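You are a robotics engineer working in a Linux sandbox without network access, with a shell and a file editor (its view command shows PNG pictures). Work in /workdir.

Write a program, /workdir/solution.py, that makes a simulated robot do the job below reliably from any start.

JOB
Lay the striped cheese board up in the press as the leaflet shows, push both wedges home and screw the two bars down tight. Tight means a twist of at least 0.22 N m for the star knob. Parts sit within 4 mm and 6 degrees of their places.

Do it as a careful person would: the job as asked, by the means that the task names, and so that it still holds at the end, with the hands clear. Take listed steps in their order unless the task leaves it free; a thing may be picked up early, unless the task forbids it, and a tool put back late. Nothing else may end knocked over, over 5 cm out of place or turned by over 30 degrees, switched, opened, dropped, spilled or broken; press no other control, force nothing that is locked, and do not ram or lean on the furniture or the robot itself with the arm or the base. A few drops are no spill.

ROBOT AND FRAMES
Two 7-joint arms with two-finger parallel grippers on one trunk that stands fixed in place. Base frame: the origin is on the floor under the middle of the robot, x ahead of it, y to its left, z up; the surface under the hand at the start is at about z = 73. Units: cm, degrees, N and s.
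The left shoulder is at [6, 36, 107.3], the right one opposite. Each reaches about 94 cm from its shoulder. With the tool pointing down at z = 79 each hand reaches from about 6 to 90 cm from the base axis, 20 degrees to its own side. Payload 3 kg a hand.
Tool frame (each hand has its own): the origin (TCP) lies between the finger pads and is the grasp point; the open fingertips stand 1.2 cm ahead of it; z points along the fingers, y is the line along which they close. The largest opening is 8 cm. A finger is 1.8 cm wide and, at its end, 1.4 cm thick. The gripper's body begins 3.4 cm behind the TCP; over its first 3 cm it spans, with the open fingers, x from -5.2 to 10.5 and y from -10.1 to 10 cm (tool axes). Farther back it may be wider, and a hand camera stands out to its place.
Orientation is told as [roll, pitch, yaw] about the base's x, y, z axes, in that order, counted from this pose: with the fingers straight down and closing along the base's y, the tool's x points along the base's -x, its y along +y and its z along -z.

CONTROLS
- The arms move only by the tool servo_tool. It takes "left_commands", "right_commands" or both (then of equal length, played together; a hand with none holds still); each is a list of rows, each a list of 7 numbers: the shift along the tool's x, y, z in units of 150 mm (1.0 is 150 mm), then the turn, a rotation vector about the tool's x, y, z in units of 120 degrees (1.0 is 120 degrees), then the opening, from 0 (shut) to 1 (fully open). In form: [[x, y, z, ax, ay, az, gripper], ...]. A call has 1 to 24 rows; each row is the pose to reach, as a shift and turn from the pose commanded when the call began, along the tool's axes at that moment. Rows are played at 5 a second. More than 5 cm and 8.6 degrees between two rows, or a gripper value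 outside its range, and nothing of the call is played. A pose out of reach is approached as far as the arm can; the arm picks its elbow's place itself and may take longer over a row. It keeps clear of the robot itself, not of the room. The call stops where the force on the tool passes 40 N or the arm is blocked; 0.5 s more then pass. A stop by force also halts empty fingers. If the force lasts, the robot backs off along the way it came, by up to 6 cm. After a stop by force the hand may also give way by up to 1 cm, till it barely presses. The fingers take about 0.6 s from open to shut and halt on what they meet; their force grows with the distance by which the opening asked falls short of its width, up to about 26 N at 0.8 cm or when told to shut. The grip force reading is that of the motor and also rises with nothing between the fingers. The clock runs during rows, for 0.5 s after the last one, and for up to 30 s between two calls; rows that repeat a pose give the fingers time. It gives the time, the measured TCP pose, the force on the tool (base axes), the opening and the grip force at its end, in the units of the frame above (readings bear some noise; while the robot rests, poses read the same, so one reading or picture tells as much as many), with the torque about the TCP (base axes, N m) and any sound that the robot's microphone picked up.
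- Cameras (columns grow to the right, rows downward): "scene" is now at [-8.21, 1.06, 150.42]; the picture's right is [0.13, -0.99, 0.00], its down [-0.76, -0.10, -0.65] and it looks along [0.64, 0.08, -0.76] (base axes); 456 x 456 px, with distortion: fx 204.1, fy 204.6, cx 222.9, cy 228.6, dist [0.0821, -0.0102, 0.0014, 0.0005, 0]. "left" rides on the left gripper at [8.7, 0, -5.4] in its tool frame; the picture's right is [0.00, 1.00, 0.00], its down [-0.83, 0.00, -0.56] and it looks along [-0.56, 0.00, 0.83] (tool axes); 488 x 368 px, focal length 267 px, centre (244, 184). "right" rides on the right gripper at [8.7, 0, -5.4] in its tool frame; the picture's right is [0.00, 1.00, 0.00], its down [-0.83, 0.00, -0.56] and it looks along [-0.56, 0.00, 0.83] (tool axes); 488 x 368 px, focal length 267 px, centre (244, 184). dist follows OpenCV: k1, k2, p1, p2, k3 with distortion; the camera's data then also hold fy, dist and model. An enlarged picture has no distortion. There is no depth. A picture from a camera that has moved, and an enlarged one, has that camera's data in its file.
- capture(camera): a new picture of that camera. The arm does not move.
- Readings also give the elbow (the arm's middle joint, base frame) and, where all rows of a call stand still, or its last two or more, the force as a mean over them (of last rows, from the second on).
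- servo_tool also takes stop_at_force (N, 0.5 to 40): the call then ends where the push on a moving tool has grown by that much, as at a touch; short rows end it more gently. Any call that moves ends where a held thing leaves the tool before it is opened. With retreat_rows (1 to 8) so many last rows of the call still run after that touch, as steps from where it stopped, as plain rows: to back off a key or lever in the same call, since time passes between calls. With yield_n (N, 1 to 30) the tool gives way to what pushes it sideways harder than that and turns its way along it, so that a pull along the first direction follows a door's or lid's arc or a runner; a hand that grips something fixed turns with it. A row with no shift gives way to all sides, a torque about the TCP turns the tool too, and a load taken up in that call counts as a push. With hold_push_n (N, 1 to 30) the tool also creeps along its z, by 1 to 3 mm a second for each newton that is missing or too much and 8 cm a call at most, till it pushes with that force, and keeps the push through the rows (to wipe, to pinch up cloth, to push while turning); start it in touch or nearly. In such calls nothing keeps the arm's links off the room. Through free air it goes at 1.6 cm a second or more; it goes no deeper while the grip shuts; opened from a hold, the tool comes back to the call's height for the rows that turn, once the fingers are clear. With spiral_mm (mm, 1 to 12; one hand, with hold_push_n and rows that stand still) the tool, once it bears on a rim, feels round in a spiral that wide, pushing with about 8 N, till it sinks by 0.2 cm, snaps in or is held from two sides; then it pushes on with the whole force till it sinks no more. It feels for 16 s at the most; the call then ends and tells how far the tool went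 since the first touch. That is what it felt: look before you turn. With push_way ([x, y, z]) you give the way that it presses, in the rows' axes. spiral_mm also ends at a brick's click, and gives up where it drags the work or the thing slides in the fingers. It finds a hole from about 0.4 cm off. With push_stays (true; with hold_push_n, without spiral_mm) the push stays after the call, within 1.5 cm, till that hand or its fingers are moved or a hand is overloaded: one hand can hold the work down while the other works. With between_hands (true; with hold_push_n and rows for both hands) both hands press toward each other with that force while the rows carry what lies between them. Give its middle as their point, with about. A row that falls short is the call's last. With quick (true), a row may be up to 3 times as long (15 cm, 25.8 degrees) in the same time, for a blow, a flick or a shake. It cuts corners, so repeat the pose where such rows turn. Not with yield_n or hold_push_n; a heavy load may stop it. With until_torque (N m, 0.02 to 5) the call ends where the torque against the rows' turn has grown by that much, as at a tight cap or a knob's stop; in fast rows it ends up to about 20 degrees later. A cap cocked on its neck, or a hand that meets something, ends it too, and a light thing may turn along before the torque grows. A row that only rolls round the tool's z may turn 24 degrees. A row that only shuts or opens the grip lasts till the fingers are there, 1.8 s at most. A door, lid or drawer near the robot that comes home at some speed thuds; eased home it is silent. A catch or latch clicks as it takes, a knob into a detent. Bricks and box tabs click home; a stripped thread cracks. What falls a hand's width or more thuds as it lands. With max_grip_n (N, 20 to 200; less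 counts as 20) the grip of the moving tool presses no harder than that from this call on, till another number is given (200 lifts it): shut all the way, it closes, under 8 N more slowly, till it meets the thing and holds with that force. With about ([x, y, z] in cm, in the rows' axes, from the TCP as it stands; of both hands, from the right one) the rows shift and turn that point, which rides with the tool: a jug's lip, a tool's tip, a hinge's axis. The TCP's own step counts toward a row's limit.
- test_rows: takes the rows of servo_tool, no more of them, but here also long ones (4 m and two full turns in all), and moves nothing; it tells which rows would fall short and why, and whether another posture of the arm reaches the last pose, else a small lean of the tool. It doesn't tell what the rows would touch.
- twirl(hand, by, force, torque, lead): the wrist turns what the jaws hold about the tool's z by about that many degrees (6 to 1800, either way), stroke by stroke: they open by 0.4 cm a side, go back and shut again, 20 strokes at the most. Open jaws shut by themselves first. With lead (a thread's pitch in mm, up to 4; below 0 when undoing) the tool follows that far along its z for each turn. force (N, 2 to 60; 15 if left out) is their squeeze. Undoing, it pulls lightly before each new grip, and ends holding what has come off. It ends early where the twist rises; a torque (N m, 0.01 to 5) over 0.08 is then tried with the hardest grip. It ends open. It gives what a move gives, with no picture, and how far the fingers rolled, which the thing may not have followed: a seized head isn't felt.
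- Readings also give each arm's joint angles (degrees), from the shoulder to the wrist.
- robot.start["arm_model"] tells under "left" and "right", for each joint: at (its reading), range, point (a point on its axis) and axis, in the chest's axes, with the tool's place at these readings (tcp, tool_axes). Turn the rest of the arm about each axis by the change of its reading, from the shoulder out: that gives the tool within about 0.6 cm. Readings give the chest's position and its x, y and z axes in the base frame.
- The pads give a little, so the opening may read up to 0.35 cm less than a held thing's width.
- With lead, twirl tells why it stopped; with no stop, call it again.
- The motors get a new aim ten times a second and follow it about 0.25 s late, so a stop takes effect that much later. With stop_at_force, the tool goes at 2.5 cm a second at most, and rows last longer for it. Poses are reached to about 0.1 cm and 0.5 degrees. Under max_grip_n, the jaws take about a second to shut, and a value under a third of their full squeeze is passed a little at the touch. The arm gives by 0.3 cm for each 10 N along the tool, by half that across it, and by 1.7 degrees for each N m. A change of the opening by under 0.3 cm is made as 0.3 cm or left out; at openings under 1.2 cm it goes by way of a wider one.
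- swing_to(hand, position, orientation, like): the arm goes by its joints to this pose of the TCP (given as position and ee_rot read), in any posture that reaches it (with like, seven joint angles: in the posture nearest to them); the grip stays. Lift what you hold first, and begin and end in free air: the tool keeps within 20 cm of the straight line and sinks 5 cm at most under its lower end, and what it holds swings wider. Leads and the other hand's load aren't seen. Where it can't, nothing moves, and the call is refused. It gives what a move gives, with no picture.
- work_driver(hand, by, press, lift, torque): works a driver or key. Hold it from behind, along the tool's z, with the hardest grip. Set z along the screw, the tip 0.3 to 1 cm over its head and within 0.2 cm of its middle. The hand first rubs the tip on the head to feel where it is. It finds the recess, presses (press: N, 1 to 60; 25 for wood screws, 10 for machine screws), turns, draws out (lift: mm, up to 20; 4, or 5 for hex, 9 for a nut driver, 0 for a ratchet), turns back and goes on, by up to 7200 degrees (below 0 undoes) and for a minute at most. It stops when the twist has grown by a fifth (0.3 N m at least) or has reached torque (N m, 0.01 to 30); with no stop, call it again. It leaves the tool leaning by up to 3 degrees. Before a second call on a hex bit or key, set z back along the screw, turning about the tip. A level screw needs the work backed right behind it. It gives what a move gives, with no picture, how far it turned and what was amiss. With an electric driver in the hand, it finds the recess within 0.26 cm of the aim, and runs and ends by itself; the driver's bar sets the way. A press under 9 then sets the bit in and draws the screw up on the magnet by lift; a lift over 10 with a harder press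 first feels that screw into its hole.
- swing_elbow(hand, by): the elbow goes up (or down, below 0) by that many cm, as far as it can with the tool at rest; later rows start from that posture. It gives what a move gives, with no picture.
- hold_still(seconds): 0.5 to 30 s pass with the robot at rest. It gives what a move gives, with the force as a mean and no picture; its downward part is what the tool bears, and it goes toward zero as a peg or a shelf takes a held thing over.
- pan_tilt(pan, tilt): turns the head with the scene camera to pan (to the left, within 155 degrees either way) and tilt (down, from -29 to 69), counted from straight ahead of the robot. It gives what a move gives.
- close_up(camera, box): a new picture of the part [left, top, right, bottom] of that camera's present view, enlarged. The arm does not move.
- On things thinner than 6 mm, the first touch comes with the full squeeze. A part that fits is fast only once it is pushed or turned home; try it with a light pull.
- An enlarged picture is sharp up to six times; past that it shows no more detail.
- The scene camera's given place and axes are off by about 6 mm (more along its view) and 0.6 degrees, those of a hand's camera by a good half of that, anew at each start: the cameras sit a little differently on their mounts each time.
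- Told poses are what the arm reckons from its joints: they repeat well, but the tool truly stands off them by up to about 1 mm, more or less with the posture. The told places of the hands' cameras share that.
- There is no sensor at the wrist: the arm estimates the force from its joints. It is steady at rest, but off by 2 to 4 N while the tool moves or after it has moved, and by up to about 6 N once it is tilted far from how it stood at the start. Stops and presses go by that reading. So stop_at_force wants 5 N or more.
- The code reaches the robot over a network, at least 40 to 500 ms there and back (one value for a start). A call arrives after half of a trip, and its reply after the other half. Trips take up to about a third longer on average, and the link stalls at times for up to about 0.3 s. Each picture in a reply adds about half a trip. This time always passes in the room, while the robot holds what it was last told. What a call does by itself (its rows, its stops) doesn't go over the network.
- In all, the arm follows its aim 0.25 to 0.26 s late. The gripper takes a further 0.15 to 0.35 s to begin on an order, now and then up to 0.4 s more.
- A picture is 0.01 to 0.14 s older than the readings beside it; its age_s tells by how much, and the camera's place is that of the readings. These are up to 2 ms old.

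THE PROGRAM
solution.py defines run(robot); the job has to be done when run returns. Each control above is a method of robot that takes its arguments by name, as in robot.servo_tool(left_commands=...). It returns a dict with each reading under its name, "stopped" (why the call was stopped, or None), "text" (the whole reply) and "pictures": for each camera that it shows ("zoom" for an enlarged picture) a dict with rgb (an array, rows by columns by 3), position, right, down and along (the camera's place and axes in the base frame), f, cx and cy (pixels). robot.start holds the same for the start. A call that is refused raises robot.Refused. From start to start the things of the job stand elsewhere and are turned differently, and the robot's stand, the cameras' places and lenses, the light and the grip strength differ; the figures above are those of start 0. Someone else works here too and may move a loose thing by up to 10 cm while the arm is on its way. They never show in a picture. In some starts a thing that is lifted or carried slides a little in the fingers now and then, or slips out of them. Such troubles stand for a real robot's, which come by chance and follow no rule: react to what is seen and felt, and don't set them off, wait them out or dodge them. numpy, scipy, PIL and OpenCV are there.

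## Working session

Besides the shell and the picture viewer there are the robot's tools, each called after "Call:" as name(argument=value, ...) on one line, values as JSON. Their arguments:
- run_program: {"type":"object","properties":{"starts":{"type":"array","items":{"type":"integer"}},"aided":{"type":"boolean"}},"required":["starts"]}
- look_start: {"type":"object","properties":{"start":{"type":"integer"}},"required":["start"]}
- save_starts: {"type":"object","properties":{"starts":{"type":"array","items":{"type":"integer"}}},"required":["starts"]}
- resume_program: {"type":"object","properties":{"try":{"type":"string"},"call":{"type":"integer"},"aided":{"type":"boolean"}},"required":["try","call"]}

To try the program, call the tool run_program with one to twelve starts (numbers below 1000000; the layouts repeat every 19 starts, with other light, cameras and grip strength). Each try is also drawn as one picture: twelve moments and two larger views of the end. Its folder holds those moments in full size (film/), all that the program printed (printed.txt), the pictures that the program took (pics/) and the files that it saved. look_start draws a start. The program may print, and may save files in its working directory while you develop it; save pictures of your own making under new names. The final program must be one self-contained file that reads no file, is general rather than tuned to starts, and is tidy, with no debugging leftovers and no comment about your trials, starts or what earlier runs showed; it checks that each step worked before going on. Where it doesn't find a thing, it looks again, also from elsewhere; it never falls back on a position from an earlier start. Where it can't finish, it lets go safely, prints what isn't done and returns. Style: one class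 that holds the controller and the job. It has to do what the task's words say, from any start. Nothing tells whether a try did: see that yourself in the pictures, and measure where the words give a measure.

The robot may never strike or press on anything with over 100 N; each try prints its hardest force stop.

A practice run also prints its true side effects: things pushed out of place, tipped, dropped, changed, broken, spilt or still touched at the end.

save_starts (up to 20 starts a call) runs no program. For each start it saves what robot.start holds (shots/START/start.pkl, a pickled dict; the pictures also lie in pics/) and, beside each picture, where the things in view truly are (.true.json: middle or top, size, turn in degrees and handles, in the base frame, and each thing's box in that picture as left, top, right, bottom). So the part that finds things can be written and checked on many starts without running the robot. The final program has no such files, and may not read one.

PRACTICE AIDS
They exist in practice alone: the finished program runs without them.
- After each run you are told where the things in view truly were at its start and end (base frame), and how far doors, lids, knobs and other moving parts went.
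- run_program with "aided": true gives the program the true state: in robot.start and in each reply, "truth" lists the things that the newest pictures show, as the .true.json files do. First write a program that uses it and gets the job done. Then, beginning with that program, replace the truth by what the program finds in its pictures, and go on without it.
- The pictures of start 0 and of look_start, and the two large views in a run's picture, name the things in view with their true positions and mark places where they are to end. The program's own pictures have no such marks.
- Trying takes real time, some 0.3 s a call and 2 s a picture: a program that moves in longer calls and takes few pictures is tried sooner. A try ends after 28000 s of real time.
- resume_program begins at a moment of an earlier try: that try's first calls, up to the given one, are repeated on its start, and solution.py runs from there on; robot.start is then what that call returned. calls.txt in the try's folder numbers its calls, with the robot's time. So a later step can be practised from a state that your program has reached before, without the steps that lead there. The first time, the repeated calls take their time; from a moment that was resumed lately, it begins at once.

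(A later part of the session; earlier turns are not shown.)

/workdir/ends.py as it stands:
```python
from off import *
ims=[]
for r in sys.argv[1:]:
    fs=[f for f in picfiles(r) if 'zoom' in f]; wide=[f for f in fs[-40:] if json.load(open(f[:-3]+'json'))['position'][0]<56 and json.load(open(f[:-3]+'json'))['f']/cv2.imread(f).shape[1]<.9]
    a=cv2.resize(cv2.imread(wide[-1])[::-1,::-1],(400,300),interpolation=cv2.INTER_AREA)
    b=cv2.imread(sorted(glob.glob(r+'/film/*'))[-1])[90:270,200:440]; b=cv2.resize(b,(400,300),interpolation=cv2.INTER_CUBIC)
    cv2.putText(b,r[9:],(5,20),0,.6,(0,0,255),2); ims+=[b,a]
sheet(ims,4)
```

View /workdir/m.png

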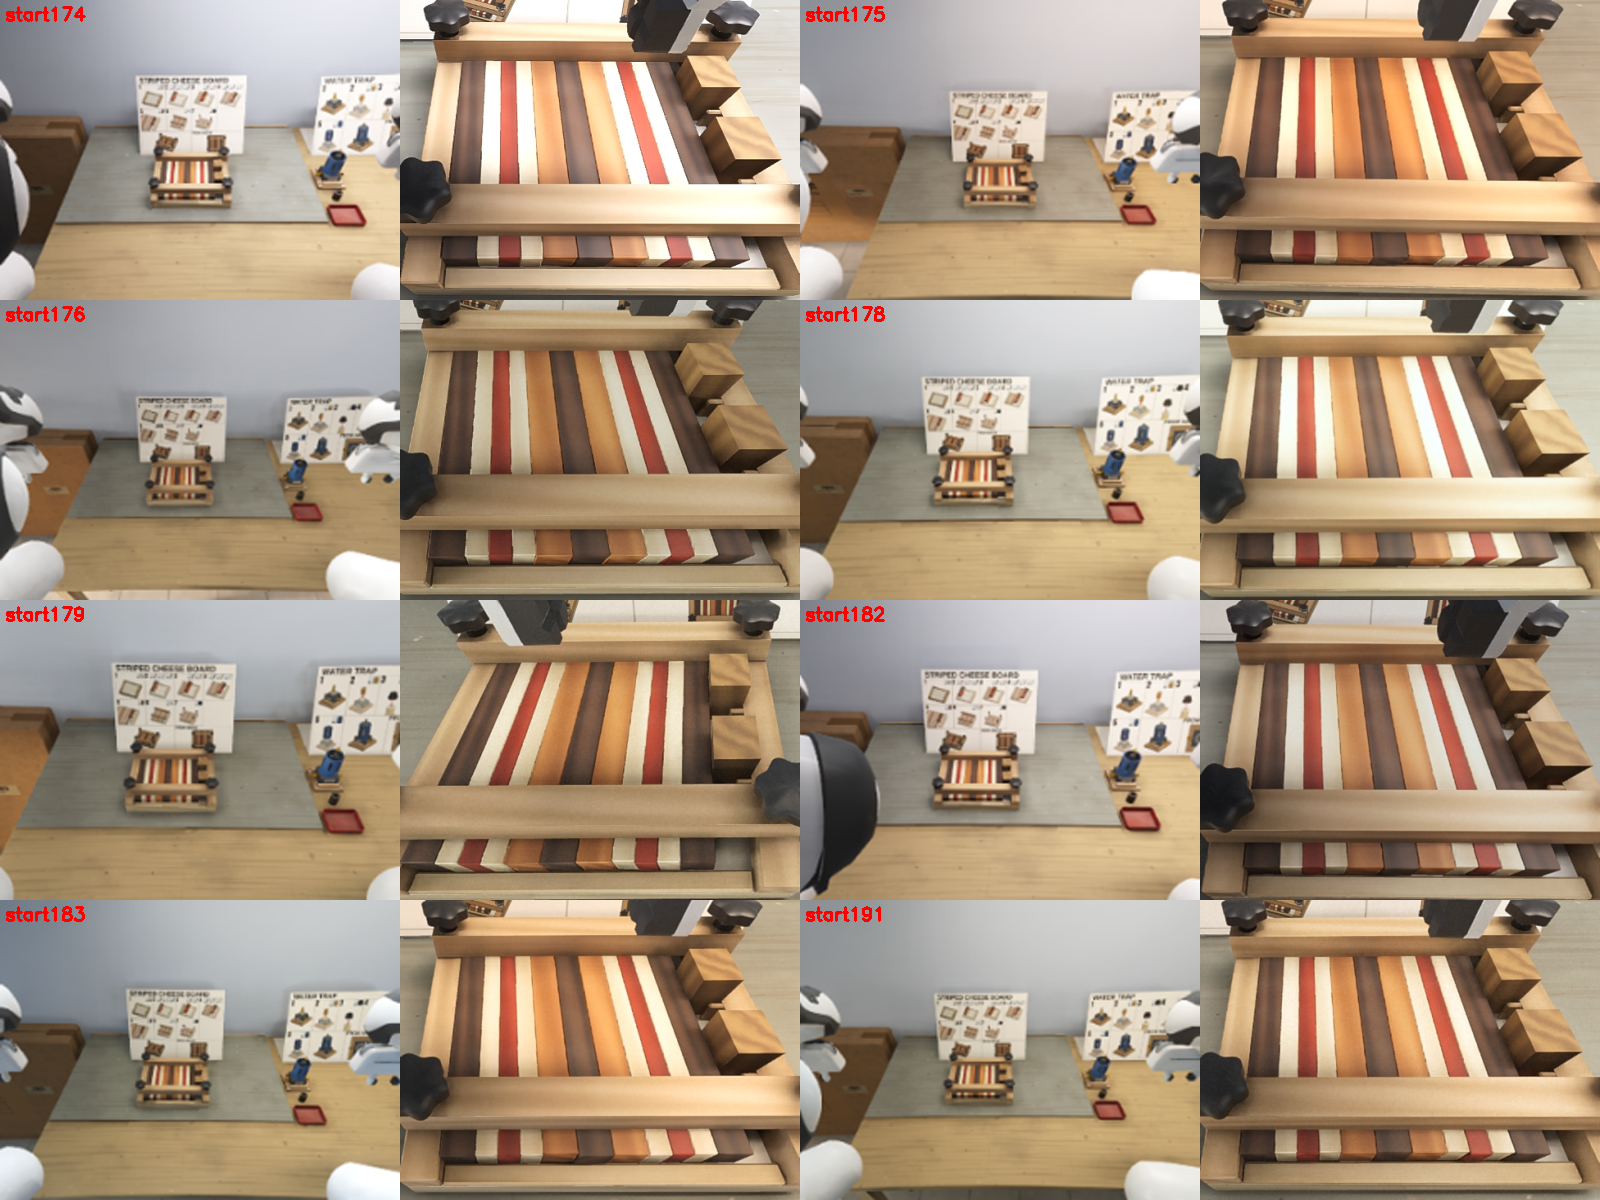

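Call:
run_program(starts=[180,181,184,185,186,187,188,189,190,192,196])

```text
start 180: the program ran to its end; ended at 2262 s after 1062 calls; force stops 0; side effects: none; picture: runs/050_start180/film.png
truly, at the start (base frame, cm): brown hardwood strip middle [68.5, 23.8, 75.3], turned -91.0 degrees; cream hardwood strip middle [68.8, -20.6, 75.3], turned -89.0 degrees; red hardwood strip middle [69.1, 33.0, 75.3], turned -90.0 degrees; cream hardwood strip middle [68.5, 28.4, 75.3], turned -91.0 degrees; orange hardwood strip middle [68.8, -11.4, 75.3], turned -89.0 degrees; brown hardwood strip middle [69.1, -25.2, 75.3], turned -90.0 degrees; orange hardwood strip middle [68.5, 42.2, 75.3], turned -91.0 degrees; cream hardwood strip middle [68.8, -16.0, 75.3], turned -89.0 degrees; red hardwood strip middle [63.1, -31.2, 75.3], turned -79.0 degrees; cream hardwood strip middle [46.2, 36.0, 74.1], turned 6.0 degrees; brown hardwood strip middle [68.8, 37.6, 75.3], turned -89.0 degrees; oak wedge middle [83.7, -23.4, 76.5], turned -78.0 degrees; oak wedge middle [85.1, -31.2, 76.5], turned 168.0 degrees; clamping bar middle [53.0, 36.2, 75.4], turned -90.0 degrees; clamping bar middle [43.2, -15.7, 74.7], turned 107.0 degrees; star knob middle [83.3, 49.3, 75.3], turned -45.0 degrees
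truly, at the end (base frame, cm): brown hardwood strip middle [66.1, -1.1, 78.0], turned -90.0 degrees; cream hardwood strip middle [66.2, 11.5, 78.0], turned -90.0 degrees; red hardwood strip middle [66.1, 12.9, 78.0], turned -90.0 degrees; cream hardwood strip middle [66.2, 14.3, 78.0], turned -90.0 degrees; orange hardwood strip middle [66.1, 5.3, 78.0], turned -90.0 degrees; brown hardwood strip middle [66.1, 7.5, 78.0], turned -90.0 degrees; orange hardwood strip middle [66.1, 9.7, 78.0], turned 90.0 degrees; cream hardwood strip middle [66.2, 3.5, 78.0], turned -90.0 degrees; red hardwood strip middle [66.2, 2.1, 78.0], turned -90.0 degrees; cream hardwood strip middle [66.1, 0.7, 78.0], turned 90.0 degrees; brown hardwood strip middle [66.2, 16.1, 78.0], turned -90.0 degrees; oak wedge middle [62.8, -3.7, 79.2], turned -91.0 degrees; oak wedge middle [69.4, -3.8, 79.2], turned -91.0 degrees; clamping bar middle [74.3, 6.1, 80.3], turned -91.0 degrees; clamping bar middle [57.9, 6.2, 80.3], turned 89.0 degrees; star knob middle [74.5, 18.2, 82.6], turned 159.0 degrees
Trying again: stopped in row 7 (right hand): the held thing left the tool; the commanded pose is now the measured one
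Trying again: stopped in row 4 (right hand): the held thing left the tool; the commanded pose is now the measured one
Trying again: the fingers find no room round the knob
Trying again: the fingers find no room round the knob

start 181: the program ran to its end; ended at 2220 s after 961 calls; force stops 0; side effects: none; picture: runs/050_start181/film.png
truly, at the start (base frame, cm): brown hardwood strip middle [68.5, 13.8, 75.3], turned -91.0 degrees; cream hardwood strip middle [68.8, -30.6, 75.3], turned -89.0 degrees; red hardwood strip middle [69.1, 23.0, 75.3], turned -90.0 degrees; cream hardwood strip middle [68.5, 18.4, 75.3], turned -91.0 degrees; orange hardwood strip middle [68.8, -21.4, 75.3], turned -89.0 degrees; brown hardwood strip middle [69.1, -35.2, 75.3], turned -90.0 degrees; orange hardwood strip middle [68.5, 32.2, 75.3], turned -91.0 degrees; cream hardwood strip middle [68.8, -26.0, 75.3], turned -89.0 degrees; red hardwood strip middle [69.1, -39.8, 75.3], turned -90.0 degrees; cream hardwood strip middle [68.5, 36.8, 75.3], turned -91.0 degrees; brown hardwood strip middle [68.8, 27.6, 75.3], turned -89.0 degrees; oak wedge middle [91.9, -35.9, 76.5], turned -119.0 degrees; oak wedge middle [86.3, -42.2, 76.5], turned 12.0 degrees; clamping bar middle [43.8, 22.0, 74.9], turned 70.0 degrees; clamping bar middle [46.0, -16.2, 74.2], turned -87.0 degrees; star knob middle [91.8, 27.7, 75.3], turned 151.0 degrees
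truly, at the end (base frame, cm): brown hardwood strip middle [66.2, -10.8, 78.0], turned -90.0 degrees; cream hardwood strip middle [66.1, -6.2, 78.0], turned -90.0 degrees; red hardwood strip middle [66.1, 3.2, 78.0], turned -90.0 degrees; cream hardwood strip middle [66.1, 4.6, 78.0], turned -90.0 degrees; orange hardwood strip middle [66.1, -4.4, 78.0], turned -90.0 degrees; brown hardwood strip middle [66.2, -2.2, 78.0], turned -90.0 degrees; orange hardwood strip middle [66.2, 0.0, 78.0], turned -90.0 degrees; cream hardwood strip middle [66.1, 1.8, 78.0], turned -90.0 degrees; red hardwood strip middle [66.2, -7.6, 78.0], turned -90.0 degrees; cream hardwood strip middle [66.1, -9.0, 78.0], turned -90.0 degrees; brown hardwood strip middle [66.1, 6.4, 78.0], turned -90.0 degrees; oak wedge middle [62.9, -13.5, 79.2], turned -90.0 degrees; oak wedge middle [69.5, -13.5, 79.2], turned -89.0 degrees; clamping bar middle [74.3, -3.7, 80.3], turned 90.0 degrees; clamping bar middle [57.9, -3.7, 80.3], turned -90.0 degrees; star knob middle [58.0, -15.9, 82.6], turned -1.0 degrees
Trying again: stopped in row 3 (right hand): the held thing left the tool; the commanded pose is now the measured one

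start 184: the program ran to its end; ended at 2308 s after 1033 calls; force stops 0; side effects: none; picture: runs/050_start184/film.png
truly, at the start (base frame, cm): brown hardwood strip middle [63.1, 16.9, 75.3], turned -80.0 degrees; cream hardwood strip middle [68.8, -30.6, 75.3], turned -89.0 degrees; red hardwood strip middle [69.1, 23.0, 75.3], turned -90.0 degrees; cream hardwood strip middle [46.0, 18.3, 73.7], turned 89.0 degrees; orange hardwood strip middle [68.8, -21.4, 75.3], turned -89.0 degrees; brown hardwood strip middle [69.1, -35.2, 75.3], turned -90.0 degrees; orange hardwood strip middle [68.5, 32.2, 75.3], turned -91.0 degrees; cream hardwood strip middle [68.8, -26.0, 75.3], turned -89.0 degrees; red hardwood strip middle [69.1, -39.8, 75.3], turned -90.0 degrees; cream hardwood strip middle [68.5, 36.8, 75.3], turned -91.0 degrees; brown hardwood strip middle [70.3, 26.7, 75.3], turned 93.0 degrees; oak wedge middle [86.1, -32.5, 76.5], turned -7.0 degrees; clamping bar middle [43.1, 12.5, 74.2], turned -89.0 degrees; clamping bar middle [46.0, -23.1, 74.2], turned 91.0 degrees; star knob middle [88.3, 39.5, 75.3], turned -57.0 degrees; star knob middle [89.5, 23.5, 75.3], turned 139.0 degrees
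truly, at the end (base frame, cm): brown hardwood strip middle [66.1, 6.3, 78.0], turned 89.0 degrees; cream hardwood strip middle [66.0, 1.7, 78.0], turned -91.0 degrees; red hardwood strip middle [65.9, -7.7, 78.0], turned 89.0 degrees; cream hardwood strip middle [65.9, -9.1, 78.0], turned 89.0 degrees; orange hardwood strip middle [65.8, -4.5, 78.0], turned -91.0 degrees; brown hardwood strip middle [66.0, -2.3, 78.0], turned -91.0 degrees; orange hardwood strip middle [66.0, -0.1, 78.0], turned -91.0 degrees; cream hardwood strip middle [66.0, 4.5, 78.0], turned -91.0 degrees; red hardwood strip middle [66.0, 3.1, 78.0], turned -91.0 degrees; cream hardwood strip middle [65.9, -6.3, 78.0], turned -91.0 degrees; brown hardwood strip middle [65.8, -10.9, 78.0], turned 89.0 degrees; oak wedge middle [69.1, -13.7, 79.2], turned -91.0 degrees; oak wedge middle [62.4, -13.5, 79.2], turned -91.0 degrees; clamping bar middle [74.1, -4.0, 80.3], turned -91.0 degrees; clamping bar middle [57.6, -3.6, 80.3], turned 89.0 degrees; star knob middle [73.9, -16.2, 82.6], turned -139.0 degrees

start 185: the program ran to its end; ended at 2304 s after 1000 calls; force stops 0; side effects: none; picture: runs/050_start185/film.png
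truly, at the start (base frame, cm): brown hardwood strip middle [68.5, 23.8, 75.3], turned -91.0 degrees; cream hardwood strip middle [68.8, -20.6, 75.3], turned -89.0 degrees; red hardwood strip middle [44.0, 38.7, 73.7], turned 158.0 degrees; cream hardwood strip middle [68.5, 28.4, 75.3], turned -91.0 degrees; orange hardwood strip middle [68.8, -11.4, 75.3], turned -89.0 degrees; brown hardwood strip middle [69.1, -25.2, 75.3], turned -90.0 degrees; orange hardwood strip middle [68.5, 42.2, 75.3], turned -91.0 degrees; cream hardwood strip middle [68.8, -16.0, 75.3], turned -89.0 degrees; red hardwood strip middle [70.9, -33.4, 75.3], turned 69.0 degrees; cream hardwood strip middle [68.5, 46.8, 75.3], turned -91.0 degrees; brown hardwood strip middle [68.8, 37.6, 75.3], turned -89.0 degrees; oak wedge middle [92.5, -21.8, 76.5], turned 93.0 degrees; oak wedge middle [86.3, -30.3, 76.5], turned -136.0 degrees; clamping bar middle [53.0, 36.2, 75.4], turned -90.0 degrees; clamping bar middle [53.0, -23.8, 75.4], turned -90.0 degrees; star knob middle [91.1, 47.5, 75.3], turned -8.0 degrees
truly, at the end (base frame, cm): brown hardwood strip middle [66.3, -0.8, 78.0], turned -90.0 degrees; cream hardwood strip middle [66.2, 3.8, 78.0], turned -90.0 degrees; red hardwood strip middle [66.2, 2.4, 78.0], turned -90.0 degrees; cream hardwood strip middle [66.2, 14.6, 78.0], turned -90.0 degrees; orange hardwood strip middle [66.2, 5.6, 78.0], turned -90.0 degrees; brown hardwood strip middle [66.2, 7.8, 78.0], turned -90.0 degrees; orange hardwood strip middle [66.2, 10.0, 78.0], turned -90.0 degrees; cream hardwood strip middle [66.1, 11.8, 78.0], turned -90.0 degrees; red hardwood strip middle [66.1, 13.2, 78.0], turned 90.0 degrees; cream hardwood strip middle [66.3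, 1.0, 78.0], turned -90.0 degrees; brown hardwood strip middle [66.2, 16.4, 78.0], turned -90.0 degrees; oak wedge middle [63.0, -3.5, 79.2], turned -90.0 degrees; oak wedge middle [69.6, -3.5, 79.2], turned -90.0 degrees; clamping bar middle [74.4, 6.3, 80.3], turned -90.0 degrees; clamping bar middle [57.9, 6.3, 80.3], turned -90.0 degrees; star knob middle [58.1, -5.9, 82.6], turned 59.0 degrees

start 186: the program ran to its end; ended at 2193 s after 1031 calls; force stops 0; side effects: none; picture: runs/050_start186/film.png
truly, at the start (base frame, cm): brown hardwood strip middle [68.5, 18.8, 75.3], turned -91.0 degrees; cream hardwood strip middle [68.8, -25.6, 75.3], turned -89.0 degrees; red hardwood strip middle [69.1, 28.0, 75.3], turned -90.0 degrees; cream hardwood strip middle [44.5, 28.4, 74.7], turned -159.0 degrees; orange hardwood strip middle [68.8, -16.4, 75.3], turned -89.0 degrees; brown hardwood strip middle [69.1, -30.2, 75.3], turned -90.0 degrees; orange hardwood strip middle [68.5, 37.2, 75.3], turned -91.0 degrees; cream hardwood strip middle [68.8, -21.0, 75.3], turned -89.0 degrees; red hardwood strip middle [69.1, -34.8, 75.3], turned -90.0 degrees; cream hardwood strip middle [68.5, 41.8, 75.3], turned -91.0 degrees; brown hardwood strip middle [68.8, 32.6, 75.3], turned -89.0 degrees; oak wedge middle [89.7, -30.6, 76.5], turned -99.0 degrees; oak wedge middle [84.4, -41.8, 76.5], turned -140.0 degrees; clamping bar middle [44.0, 0.6, 74.3], turned 95.0 degrees; clamping bar middle [53.0, -28.8, 75.4], turned -90.0 degrees; star knob middle [94.0, 32.9, 75.3], turned -147.0 degrees
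truly, at the end (base frame, cm): brown hardwood strip middle [66.2, -5.8, 78.0], turned -90.0 degrees; cream hardwood strip middle [66.1, 6.8, 78.0], turned -90.0 degrees; red hardwood strip middle [66.1, 8.2, 78.0], turned -90.0 degrees; cream hardwood strip middle [66.2, -4.0, 78.0], turned 90.0 degrees; orange hardwood strip middle [66.2, 0.6, 78.0], turned -90.0 degrees; brown hardwood strip middle [66.1, 2.8, 78.0], turned -90.0 degrees; orange hardwood strip middle [66.2, 5.0, 78.0], turned -90.0 degrees; cream hardwood strip middle [66.1, 9.6, 78.0], turned -90.0 degrees; red hardwood strip middle [66.2, -2.6, 78.0], turned -90.0 degrees; cream hardwood strip middle [66.2, -1.2, 78.0], turned -90.0 degrees; brown hardwood strip middle [66.1, 11.4, 78.0], turned -90.0 degrees; oak wedge middle [69.5, -8.4, 79.2], turned -89.0 degrees; oak wedge middle [62.9, -8.5, 79.2], turned -90.0 degrees; clamping bar middle [57.9, 1.4, 80.3], turned 90.0 degrees; clamping bar middle [74.3, 1.3, 80.3], turned -90.0 degrees; star knob middle [58.0, 13.5, 82.6], turned -92.0 degrees
Trying again: the right arm falls short

start 187: the program ran to its end; ended at 2052 s after 956 calls; force stops 0; side effects: none; picture: runs/050_start187/film.png
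truly, at the start (base frame, cm): brown hardwood strip middle [68.5, 23.8, 75.3], turned -91.0 degrees; cream hardwood strip middle [68.8, -20.6, 75.3], turned -89.0 degrees; red hardwood strip middle [69.1, 33.0, 75.3], turned -90.0 degrees; cream hardwood strip middle [68.5, 28.4, 75.3], turned -91.0 degrees; orange hardwood strip middle [68.8, -11.4, 75.3], turned -89.0 degrees; brown hardwood strip middle [69.1, -25.2, 75.3], turned -90.0 degrees; orange hardwood strip middle [68.5, 42.2, 75.3], turned -91.0 degrees; cream hardwood strip middle [68.8, -16.0, 75.3], turned -89.0 degrees; red hardwood strip middle [69.1, -29.8, 75.3], turned -90.0 degrees; cream hardwood strip middle [68.5, 46.8, 75.3], turned -91.0 degrees; brown hardwood strip middle [68.8, 37.6, 75.3], turned -89.0 degrees; oak wedge middle [84.5, -24.7, 76.5], turned 91.0 degrees; oak wedge middle [79.5, -33.9, 76.5], turned 98.0 degrees; clamping bar middle [49.3, 27.7, 75.4], turned -84.0 degrees; clamping bar middle [47.0, -9.3, 75.1], turned -106.0 degrees; star knob middle [84.3, 46.2, 75.3], turned -90.0 degrees
truly, at the end (base frame, cm): brown hardwood strip middle [66.3, -1.0, 78.0], turned -90.0 degrees; cream hardwood strip middle [66.4, 3.6, 78.0], turned -90.0 degrees; red hardwood strip middle [66.2, 13.0, 78.0], turned -90.0 degrees; cream hardwood strip middle [66.2, 14.4, 78.0], turned -90.0 degrees; orange hardwood strip middle [66.2, 5.4, 78.0], turned -90.0 degrees; brown hardwood strip middle [66.2, 7.6, 78.0], turned -90.0 degrees; orange hardwood strip middle [66.2, 9.8, 78.0], turned -90.0 degrees; cream hardwood strip middle [66.2, 11.6, 78.0], turned -90.0 degrees; red hardwood strip middle [66.2, 2.2, 78.0], turned -90.0 degrees; cream hardwood strip middle [66.4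, 0.8, 78.0], turned -90.0 degrees; brown hardwood strip middle [66.2, 16.2, 78.0], turned -90.0 degrees; oak wedge middle [63.0, -3.6, 79.2], turned -90.0 degrees; oak wedge middle [69.6, -3.6, 79.2], turned -90.0 degrees; clamping bar middle [74.4, 6.2, 80.3], turned -90.0 degrees; clamping bar middle [58.0, 6.1, 80.3], turned -90.0 degrees; star knob middle [74.4, 18.4, 82.6], turned -141.0 degrees
Trying again: the bar slipped out

start 188: the program ran to its end; ended at 2367 s after 1118 calls; force stops 0; side effects: none; picture: runs/050_start188/film.png
truly, at the start (base frame, cm): brown hardwood strip middle [68.5, 28.8, 75.3], turned -91.0 degrees; cream hardwood strip middle [68.8, -15.6, 75.3], turned -89.0 degrees; red hardwood strip middle [69.1, 38.0, 75.3], turned -90.0 degrees; cream hardwood strip middle [68.5, 33.4, 75.3], turned -91.0 degrees; orange hardwood strip middle [45.0, -5.4, 74.1], turned -9.0 degrees; brown hardwood strip middle [69.1, -20.2, 75.3], turned -90.0 degrees; orange hardwood strip middle [68.5, 47.2, 75.3], turned -91.0 degrees; cream hardwood strip middle [68.8, -11.0, 75.3], turned -89.0 degrees; red hardwood strip middle [69.1, -24.8, 75.3], turned -90.0 degrees; cream hardwood strip middle [68.5, 51.8, 75.3], turned -91.0 degrees; brown hardwood strip middle [68.8, 42.6, 75.3], turned -89.0 degrees; oak wedge middle [89.7, -25.0, 76.5], turned 39.0 degrees; oak wedge middle [80.0, -29.2, 76.5], turned -11.0 degrees; clamping bar middle [49.1, 40.9, 75.4], turned -114.0 degrees; clamping bar middle [53.0, -18.8, 75.4], turned -90.0 degrees; star knob middle [84.8, 49.3, 75.3], turned -106.0 degrees
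truly, at the end (base frame, cm): brown hardwood strip middle [66.0, 4.0, 78.0], turned -90.0 degrees; cream hardwood strip middle [66.1, 8.6, 78.0], turned -90.0 degrees; red hardwood strip middle [66.0, 18.0, 78.0], turned -90.0 degrees; cream hardwood strip middle [66.1, 19.4, 78.0], turned -90.0 degrees; orange hardwood strip middle [66.0, 10.4, 78.0], turned -90.0 degrees; brown hardwood strip middle [66.0, 21.2, 78.0], turned -90.0 degrees; orange hardwood strip middle [66.0, 14.8, 78.0], turned 90.0 degrees; cream hardwood strip middle [66.0, 16.6, 78.0], turned -90.0 degrees; red hardwood strip middle [66.1, 7.2, 78.0], turned -90.0 degrees; cream hardwood strip middle [66.0, 5.8, 78.0], turned -90.0 degrees; brown hardwood strip middle [66.1, 12.6, 78.0], turned 90.0 degrees; oak wedge middle [62.8, 1.3, 79.2], turned -90.0 degrees; oak wedge middle [69.4, 1.4, 79.2], turned -90.0 degrees; clamping bar middle [57.7, 11.0, 80.3], turned -90.0 degrees; clamping bar middle [74.1, 11.2, 80.3], turned -90.0 degrees; star knob middle [74.3, -1.0, 82.6], turned 116.0 degrees
Trying again: stopped in row 7 (left hand): the held thing left the tool; the commanded pose is now the measured one
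Trying again: stopped in row 5 (left hand): the held thing left the tool; the commanded pose is now the measured one
Trying again: stopped in row 24 (left hand): the held thing left the tool; the commanded pose is now the measured one
Trying again: stopped in row 1 (left hand): the held thing left the tool; the commanded pose is now the measured one

start 189: the program ran to its end; ended at 2388 s after 1095 calls; force stops 0; side effects: none; picture: runs/050_start189/film.png
truly, at the start (base frame, cm): brown hardwood strip middle [68.5, 18.8, 75.3], turned -91.0 degrees; cream hardwood strip middle [68.8, -25.6, 75.3], turned -89.0 degrees; red hardwood strip middle [69.1, 28.0, 75.3], turned -90.0 degrees; cream hardwood strip middle [68.5, 23.4, 75.3], turned -91.0 degrees; orange hardwood strip middle [43.3, 3.1, 74.8], turned 36.0 degrees; brown hardwood strip middle [69.1, -30.2, 75.3], turned -90.0 degrees; orange hardwood strip middle [68.5, 37.2, 75.3], turned -91.0 degrees; cream hardwood strip middle [68.8, -21.0, 75.3], turned -89.0 degrees; red hardwood strip middle [69.1, -34.8, 75.3], turned -90.0 degrees; cream hardwood strip middle [77.9, 44.3, 75.3], turned -87.0 degrees; brown hardwood strip middle [68.8, 32.6, 75.3], turned -89.0 degrees; oak wedge middle [93.9, -25.6, 76.5], turned -162.0 degrees; oak wedge middle [80.4, -41.8, 76.5], turned 58.0 degrees; clamping bar middle [45.0, 28.8, 75.1], turned -55.0 degrees; clamping bar middle [46.2, -22.6, 75.0], turned 76.0 degrees; star knob middle [93.1, 37.8, 75.3], turned 99.0 degrees
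truly, at the end (base frame, cm): brown hardwood strip middle [66.1, -5.9, 78.0], turned -90.0 degrees; cream hardwood strip middle [66.1, -1.3, 78.0], turned -90.0 degrees; red hardwood strip middle [66.2, 8.1, 78.0], turned -90.0 degrees; cream hardwood strip middle [66.2, 9.5, 78.0], turned -90.0 degrees; orange hardwood strip middle [66.1, 0.5, 78.0], turned -90.0 degrees; brown hardwood strip middle [66.1, 2.7, 78.0], turned -90.0 degrees; orange hardwood strip middle [66.1, 4.9, 78.0], turned -90.0 degrees; cream hardwood strip middle [66.2, 6.7, 78.0], turned -90.0 degrees; red hardwood strip middle [66.0, -2.7, 78.0], turned -90.0 degrees; cream hardwood strip middle [66.1, -4.1, 78.0], turned -90.0 degrees; brown hardwood strip middle [66.1, 11.3, 78.0], turned -90.0 degrees; oak wedge middle [62.8, -8.6, 79.2], turned -91.0 degrees; oak wedge middle [69.3, -8.6, 79.2], turned -90.0 degrees; clamping bar middle [57.8, 1.2, 80.3], turned -91.0 degrees; clamping bar middle [74.3, 1.2, 80.3], turned 89.0 degrees; star knob middle [74.2, -11.1, 82.6], turned 169.0 degrees
Trying again: the wedge slipped out
Trying again: the bar slipped out
Trying again: the bar is not where it was

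start 190: the program ran to its end; ended at 3041 s after 1432 calls; force stops 0; side effects: none; picture: runs/050_start190/film.png
truly, at the start (base frame, cm): brown hardwood strip middle [68.5, 23.8, 75.3], turned -91.0 degrees; cream hardwood strip middle [68.8, -20.6, 75.3], turned -89.0 degrees; red hardwood strip middle [69.1, 33.0, 75.3], turned -90.0 degrees; cream hardwood strip middle [45.5, 40.1, 74.7], turned -164.0 degrees; orange hardwood strip middle [68.8, -11.4, 75.3], turned -89.0 degrees; brown hardwood strip middle [69.1, -25.2, 75.3], turned -90.0 degrees; orange hardwood strip middle [68.5, 42.2, 75.3], turned -91.0 degrees; cream hardwood strip middle [43.4, -17.0, 74.1], turned -179.0 degrees; red hardwood strip middle [69.1, -29.8, 75.3], turned -90.0 degrees; cream hardwood strip middle [68.5, 46.8, 75.3], turned -91.0 degrees; brown hardwood strip middle [68.8, 37.6, 75.3], turned -89.0 degrees; oak wedge middle [87.6, -32.1, 76.5], turned -4.0 degrees; oak wedge middle [84.3, -39.8, 76.2], turned 40.0 degrees; clamping bar middle [53.0, 36.2, 75.4], turned -90.0 degrees; clamping bar middle [49.2, -23.3, 75.4], turned -93.0 degrees; star knob middle [92.4, 40.9, 75.3], turned -70.0 degrees
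truly, at the end (base frame, cm): brown hardwood strip middle [66.0, -1.0, 78.0], turned -90.0 degrees; cream hardwood strip middle [66.0, 11.6, 78.0], turned -90.0 degrees; red hardwood strip middle [66.0, 13.0, 78.0], turned -90.0 degrees; cream hardwood strip middle [66.0, 3.6, 78.0], turned -90.0 degrees; orange hardwood strip middle [66.1, 5.4, 78.0], turned -90.0 degrees; brown hardwood strip middle [65.9, 7.6, 78.0], turned -90.0 degrees; orange hardwood strip middle [66.1, 9.8, 78.0], turned -90.0 degrees; cream hardwood strip middle [66.1, 0.8, 78.0], turned -90.0 degrees; red hardwood strip middle [66.0, 2.2, 78.0], turned -90.0 degrees; cream hardwood strip middle [66.1, 14.4, 78.0], turned 90.0 degrees; brown hardwood strip middle [66.0, 16.2, 78.0], turned -90.0 degrees; oak wedge middle [69.3, -3.7, 79.2], turned -90.0 degrees; oak wedge middle [62.7, -3.7, 79.2], turned -90.0 degrees; clamping bar middle [74.1, 6.0, 80.3], turned -90.0 degrees; clamping bar middle [57.7, 6.2, 80.3], turned -90.0 degrees; star knob middle [57.9, 18.3, 82.6], turned -150.0 degrees
Trying again: the cream slipped out
Trying again: the cream is not where it was
Trying again: the wedge is not where it was
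Trying again: the wedge is not where it was

start 192: the program ran to its end; ended at 2218 s after 1013 calls; force stops 0; side effects: none; picture: runs/050_start192/film.png
truly, at the start (base frame, cm): brown hardwood strip middle [68.5, 13.8, 75.3], turned -91.0 degrees; cream hardwood strip middle [68.8, -30.6, 75.3], turned -89.0 degrees; red hardwood strip middle [44.8, 23.0, 74.8], turned -154.0 degrees; cream hardwood strip middle [68.5, 18.4, 75.3], turned -91.0 degrees; orange hardwood strip middle [46.2, -5.7, 74.9], turned -20.0 degrees; brown hardwood strip middle [69.1, -35.2, 75.3], turned -90.0 degrees; orange hardwood strip middle [68.5, 32.2, 75.3], turned -91.0 degrees; cream hardwood strip middle [68.8, -26.0, 75.3], turned -89.0 degrees; red hardwood strip middle [69.1, -39.8, 75.3], turned -90.0 degrees; cream hardwood strip middle [68.5, 36.8, 75.3], turned -91.0 degrees; brown hardwood strip middle [67.5, 24.7, 75.3], turned 77.0 degrees; oak wedge middle [78.7, -53.0, 74.2], turned -96.0 degrees; oak wedge middle [87.1, -42.7, 76.5], turned 108.0 degrees; clamping bar middle [53.0, 26.2, 75.4], turned -90.0 degrees; clamping bar middle [53.0, -33.8, 75.4], turned -90.0 degrees; star knob middle [83.0, 39.2, 75.3], turned 72.0 degrees
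truly, at the end (base frame, cm): brown hardwood strip middle [66.4, -10.9, 78.0], turned -90.0 degrees; cream hardwood strip middle [66.2, 1.7, 78.0], turned -90.0 degrees; red hardwood strip middle [66.2, 3.1, 78.0], turned 90.0 degrees; cream hardwood strip middle [66.2, 4.5, 78.0], turned -90.0 degrees; orange hardwood strip middle [66.3, -4.5, 78.0], turned 90.0 degrees; brown hardwood strip middle [66.2, -2.3, 78.0], turned -90.0 degrees; orange hardwood strip middle [66.3, -0.1, 78.0], turned -90.0 degrees; cream hardwood strip middle [66.4, -9.1, 78.0], turned -90.0 degrees; red hardwood strip middle [66.3, -7.7, 78.0], turned -90.0 degrees; cream hardwood strip middle [66.2, -6.3, 78.0], turned -90.0 degrees; brown hardwood strip middle [66.2, 6.3, 78.0], turned 90.0 degrees; oak wedge middle [63.0, -13.5, 79.2], turned -90.0 degrees; oak wedge middle [69.6, -13.5, 79.2], turned -90.0 degrees; clamping bar middle [74.4, -3.7, 80.3], turned -90.0 degrees; clamping bar middle [58.0, -3.8, 80.3], turned -90.0 degrees; star knob middle [74.5, -15.9, 82.6], turned 61.0 degrees
Trying again: the red slipped out

start 196: the program ran to its end; ended at 2147 s after 928 calls; force stops 0; side effects: none; picture: runs/050_start196/film.png
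truly, at the start (base frame, cm): brown hardwood strip middle [68.5, 18.8, 75.3], turned -91.0 degrees; cream hardwood strip middle [68.8, -25.6, 75.3], turned -89.0 degrees; red hardwood strip middle [69.1, 28.0, 75.3], turned -90.0 degrees; cream hardwood strip middle [68.5, 23.4, 75.3], turned -91.0 degrees; orange hardwood strip middle [68.8, -16.4, 75.3], turned -89.0 degrees; brown hardwood strip middle [69.1, -30.2, 75.3], turned -90.0 degrees; orange hardwood strip middle [68.5, 37.2, 75.3], turned -91.0 degrees; cream hardwood strip middle [68.8, -21.0, 75.3], turned -89.0 degrees; red hardwood strip middle [69.1, -34.8, 75.3], turned -90.0 degrees; cream hardwood strip middle [55.1, 30.3, 75.3], turned 0.0 degrees; brown hardwood strip middle [68.8, 32.6, 75.3], turned -89.0 degrees; oak wedge middle [81.2, -40.5, 76.5], turned 23.0 degrees; oak wedge middle [88.3, -38.8, 76.5], turned 81.0 degrees; clamping bar middle [46.7, 16.6, 75.1], turned 71.0 degrees; clamping bar middle [53.0, -28.8, 75.4], turned -90.0 degrees; star knob middle [84.8, 45.0, 75.3], turned 23.0 degrees
truly, at the end (base frame, cm): brown hardwood strip middle [66.2, -5.9, 78.0], turned -90.0 degrees; cream hardwood strip middle [66.2, -1.3, 78.0], turned -90.0 degrees; red hardwood strip middle [66.0, 8.1, 78.0], turned -90.0 degrees; cream hardwood strip middle [66.0, 9.5, 78.0], turned -90.0 degrees; orange hardwood strip middle [66.1, 0.5, 78.0], turned -90.0 degrees; brown hardwood strip middle [66.0, 2.7, 78.0], turned -90.0 degrees; orange hardwood strip middle [66.1, 4.9, 78.0], turned -90.0 degrees; cream hardwood strip middle [66.1, 6.7, 78.0], turned -90.0 degrees; red hardwood strip middle [66.1, -2.7, 78.0], turned -90.0 degrees; cream hardwood strip middle [66.1,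 -4.1, 78.0], turned 90.0 degrees; brown hardwood strip middle [66.0, 11.3, 78.0], turned -90.0 degrees; oak wedge middle [69.4, -8.6, 79.2], turned -90.0 degrees; oak wedge middle [62.8, -8.6, 79.2], turned -90.0 degrees; clamping bar middle [57.8, 1.1, 80.3], turned 90.0 degrees; clamping bar middle [74.3, 1.2, 80.3], turned -90.0 degrees; star knob middle [74.3, 13.4, 82.6], turned 31.0 degrees
```

```bash
cd /workdir && md5sum solution.py runs/049_*/solution.py runs/050_*/solution.py | cut -c1-32 | sort | uniq -c; grep -l Stopped: runs/049_*/printed.txt runs/050_*/printed.txt; echo slips; grep -c -E "left the tool|slipped out" runs/049_*/printed.txt runs/050_*/printed.txt | grep -v ':0'; python3 ends.py runs/050_* runs/050_start196; grep -n "#" solution.py | grep -v -- "-----" | head -30; grep -n -E "^(class|import|from) " solution.py; head -14 solution.py
```

```text
     20 7e7187e1c5df739cf5954e98f0c8cdda
slips
runs/049_start174/printed.txt:2
runs/049_start179/printed.txt:1
runs/050_start180/printed.txt:2
runs/050_start181/printed.txt:1
runs/050_start187/printed.txt:1
runs/050_start188/printed.txt:4
runs/050_start189/printed.txt:2
runs/050_start190/printed.txt:1
runs/050_start192/printed.txt:1
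22:# The robot.
33:# The press, about the middle of its floor.
43:# How firmly a fit is held at its first pose, along and about the base axes.
53:# The leaflet's order of the strips, from the plain rail to the pockets.
59:# Upper faces in balanced light: log of the lightness L + 16, and a and b as shares of it.
7:import contextlib
8:import functools
9:import itertools
10:from collections import Counter, defaultdict
11:from types import SimpleNamespace as Record
13:import cv2
14:import numpy as np
15:from scipy.spatial import ConvexHull, cKDTree
16:from scipy.spatial.transform import Rotation
410:class CheeseBoardJob:
"""Lays up the striped cheese board in its press, wedges it and screws the two bars down.

Lengths are in cm, angles in degrees, poses are 4 x 4 matrices in the base frame. Parts are
found by fitting their drawn edges to the pictures of the hand cameras, which are first
calibrated on the press itself.
"""
import contextlib
import functools
import itertools
from collections import Counter, defaultdict
from types import SimpleNamespace as Record

import cv2
import numpy as np
```

View /workdir/m.png

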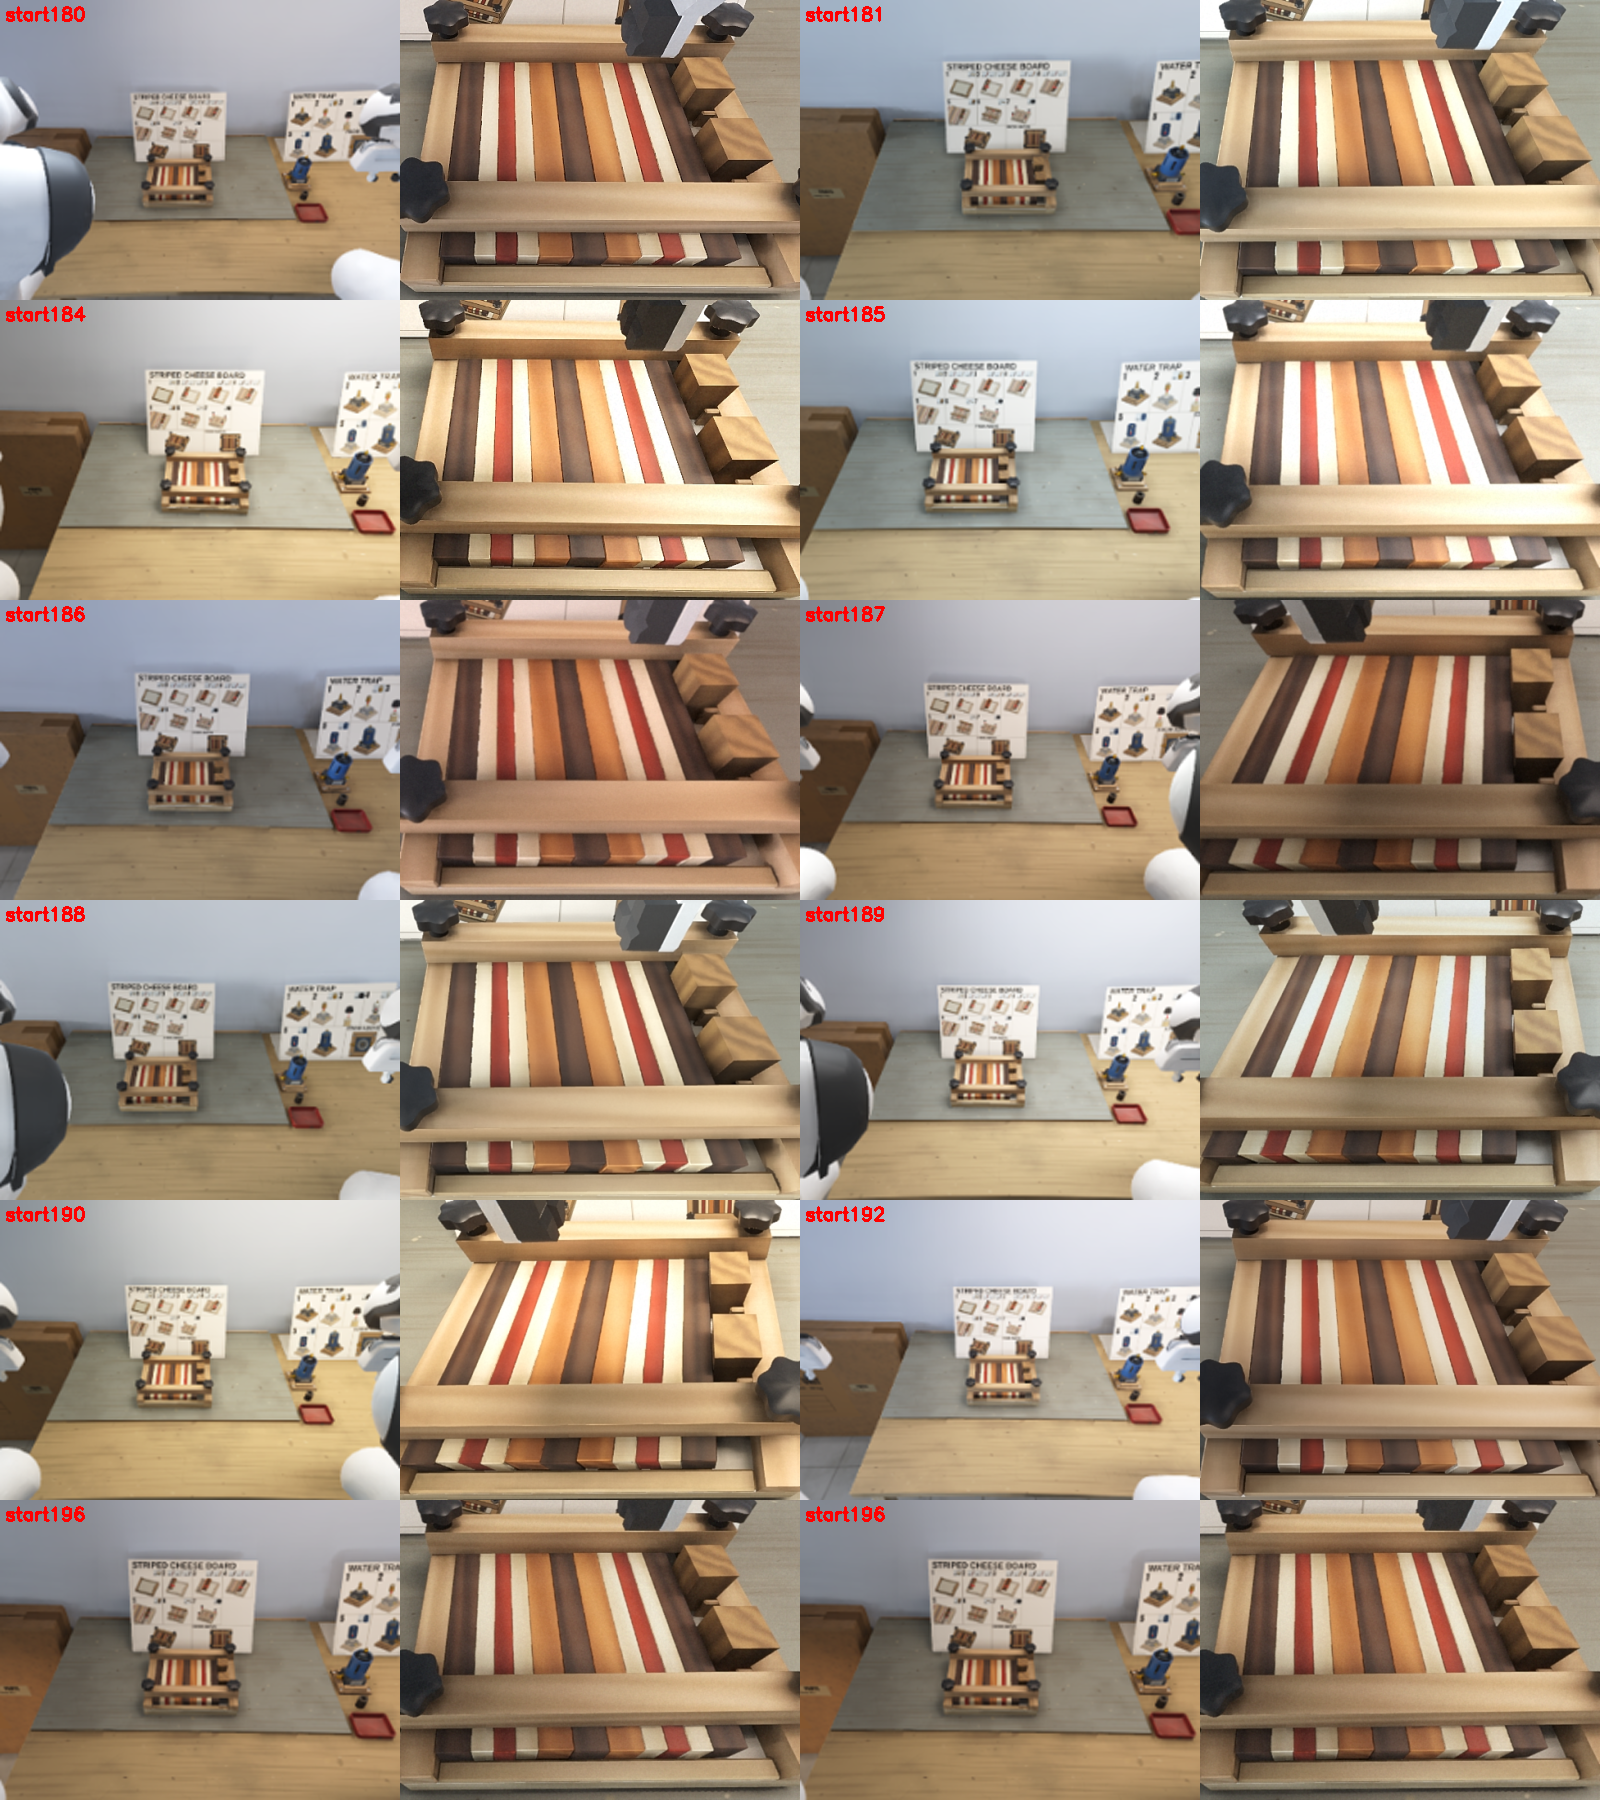

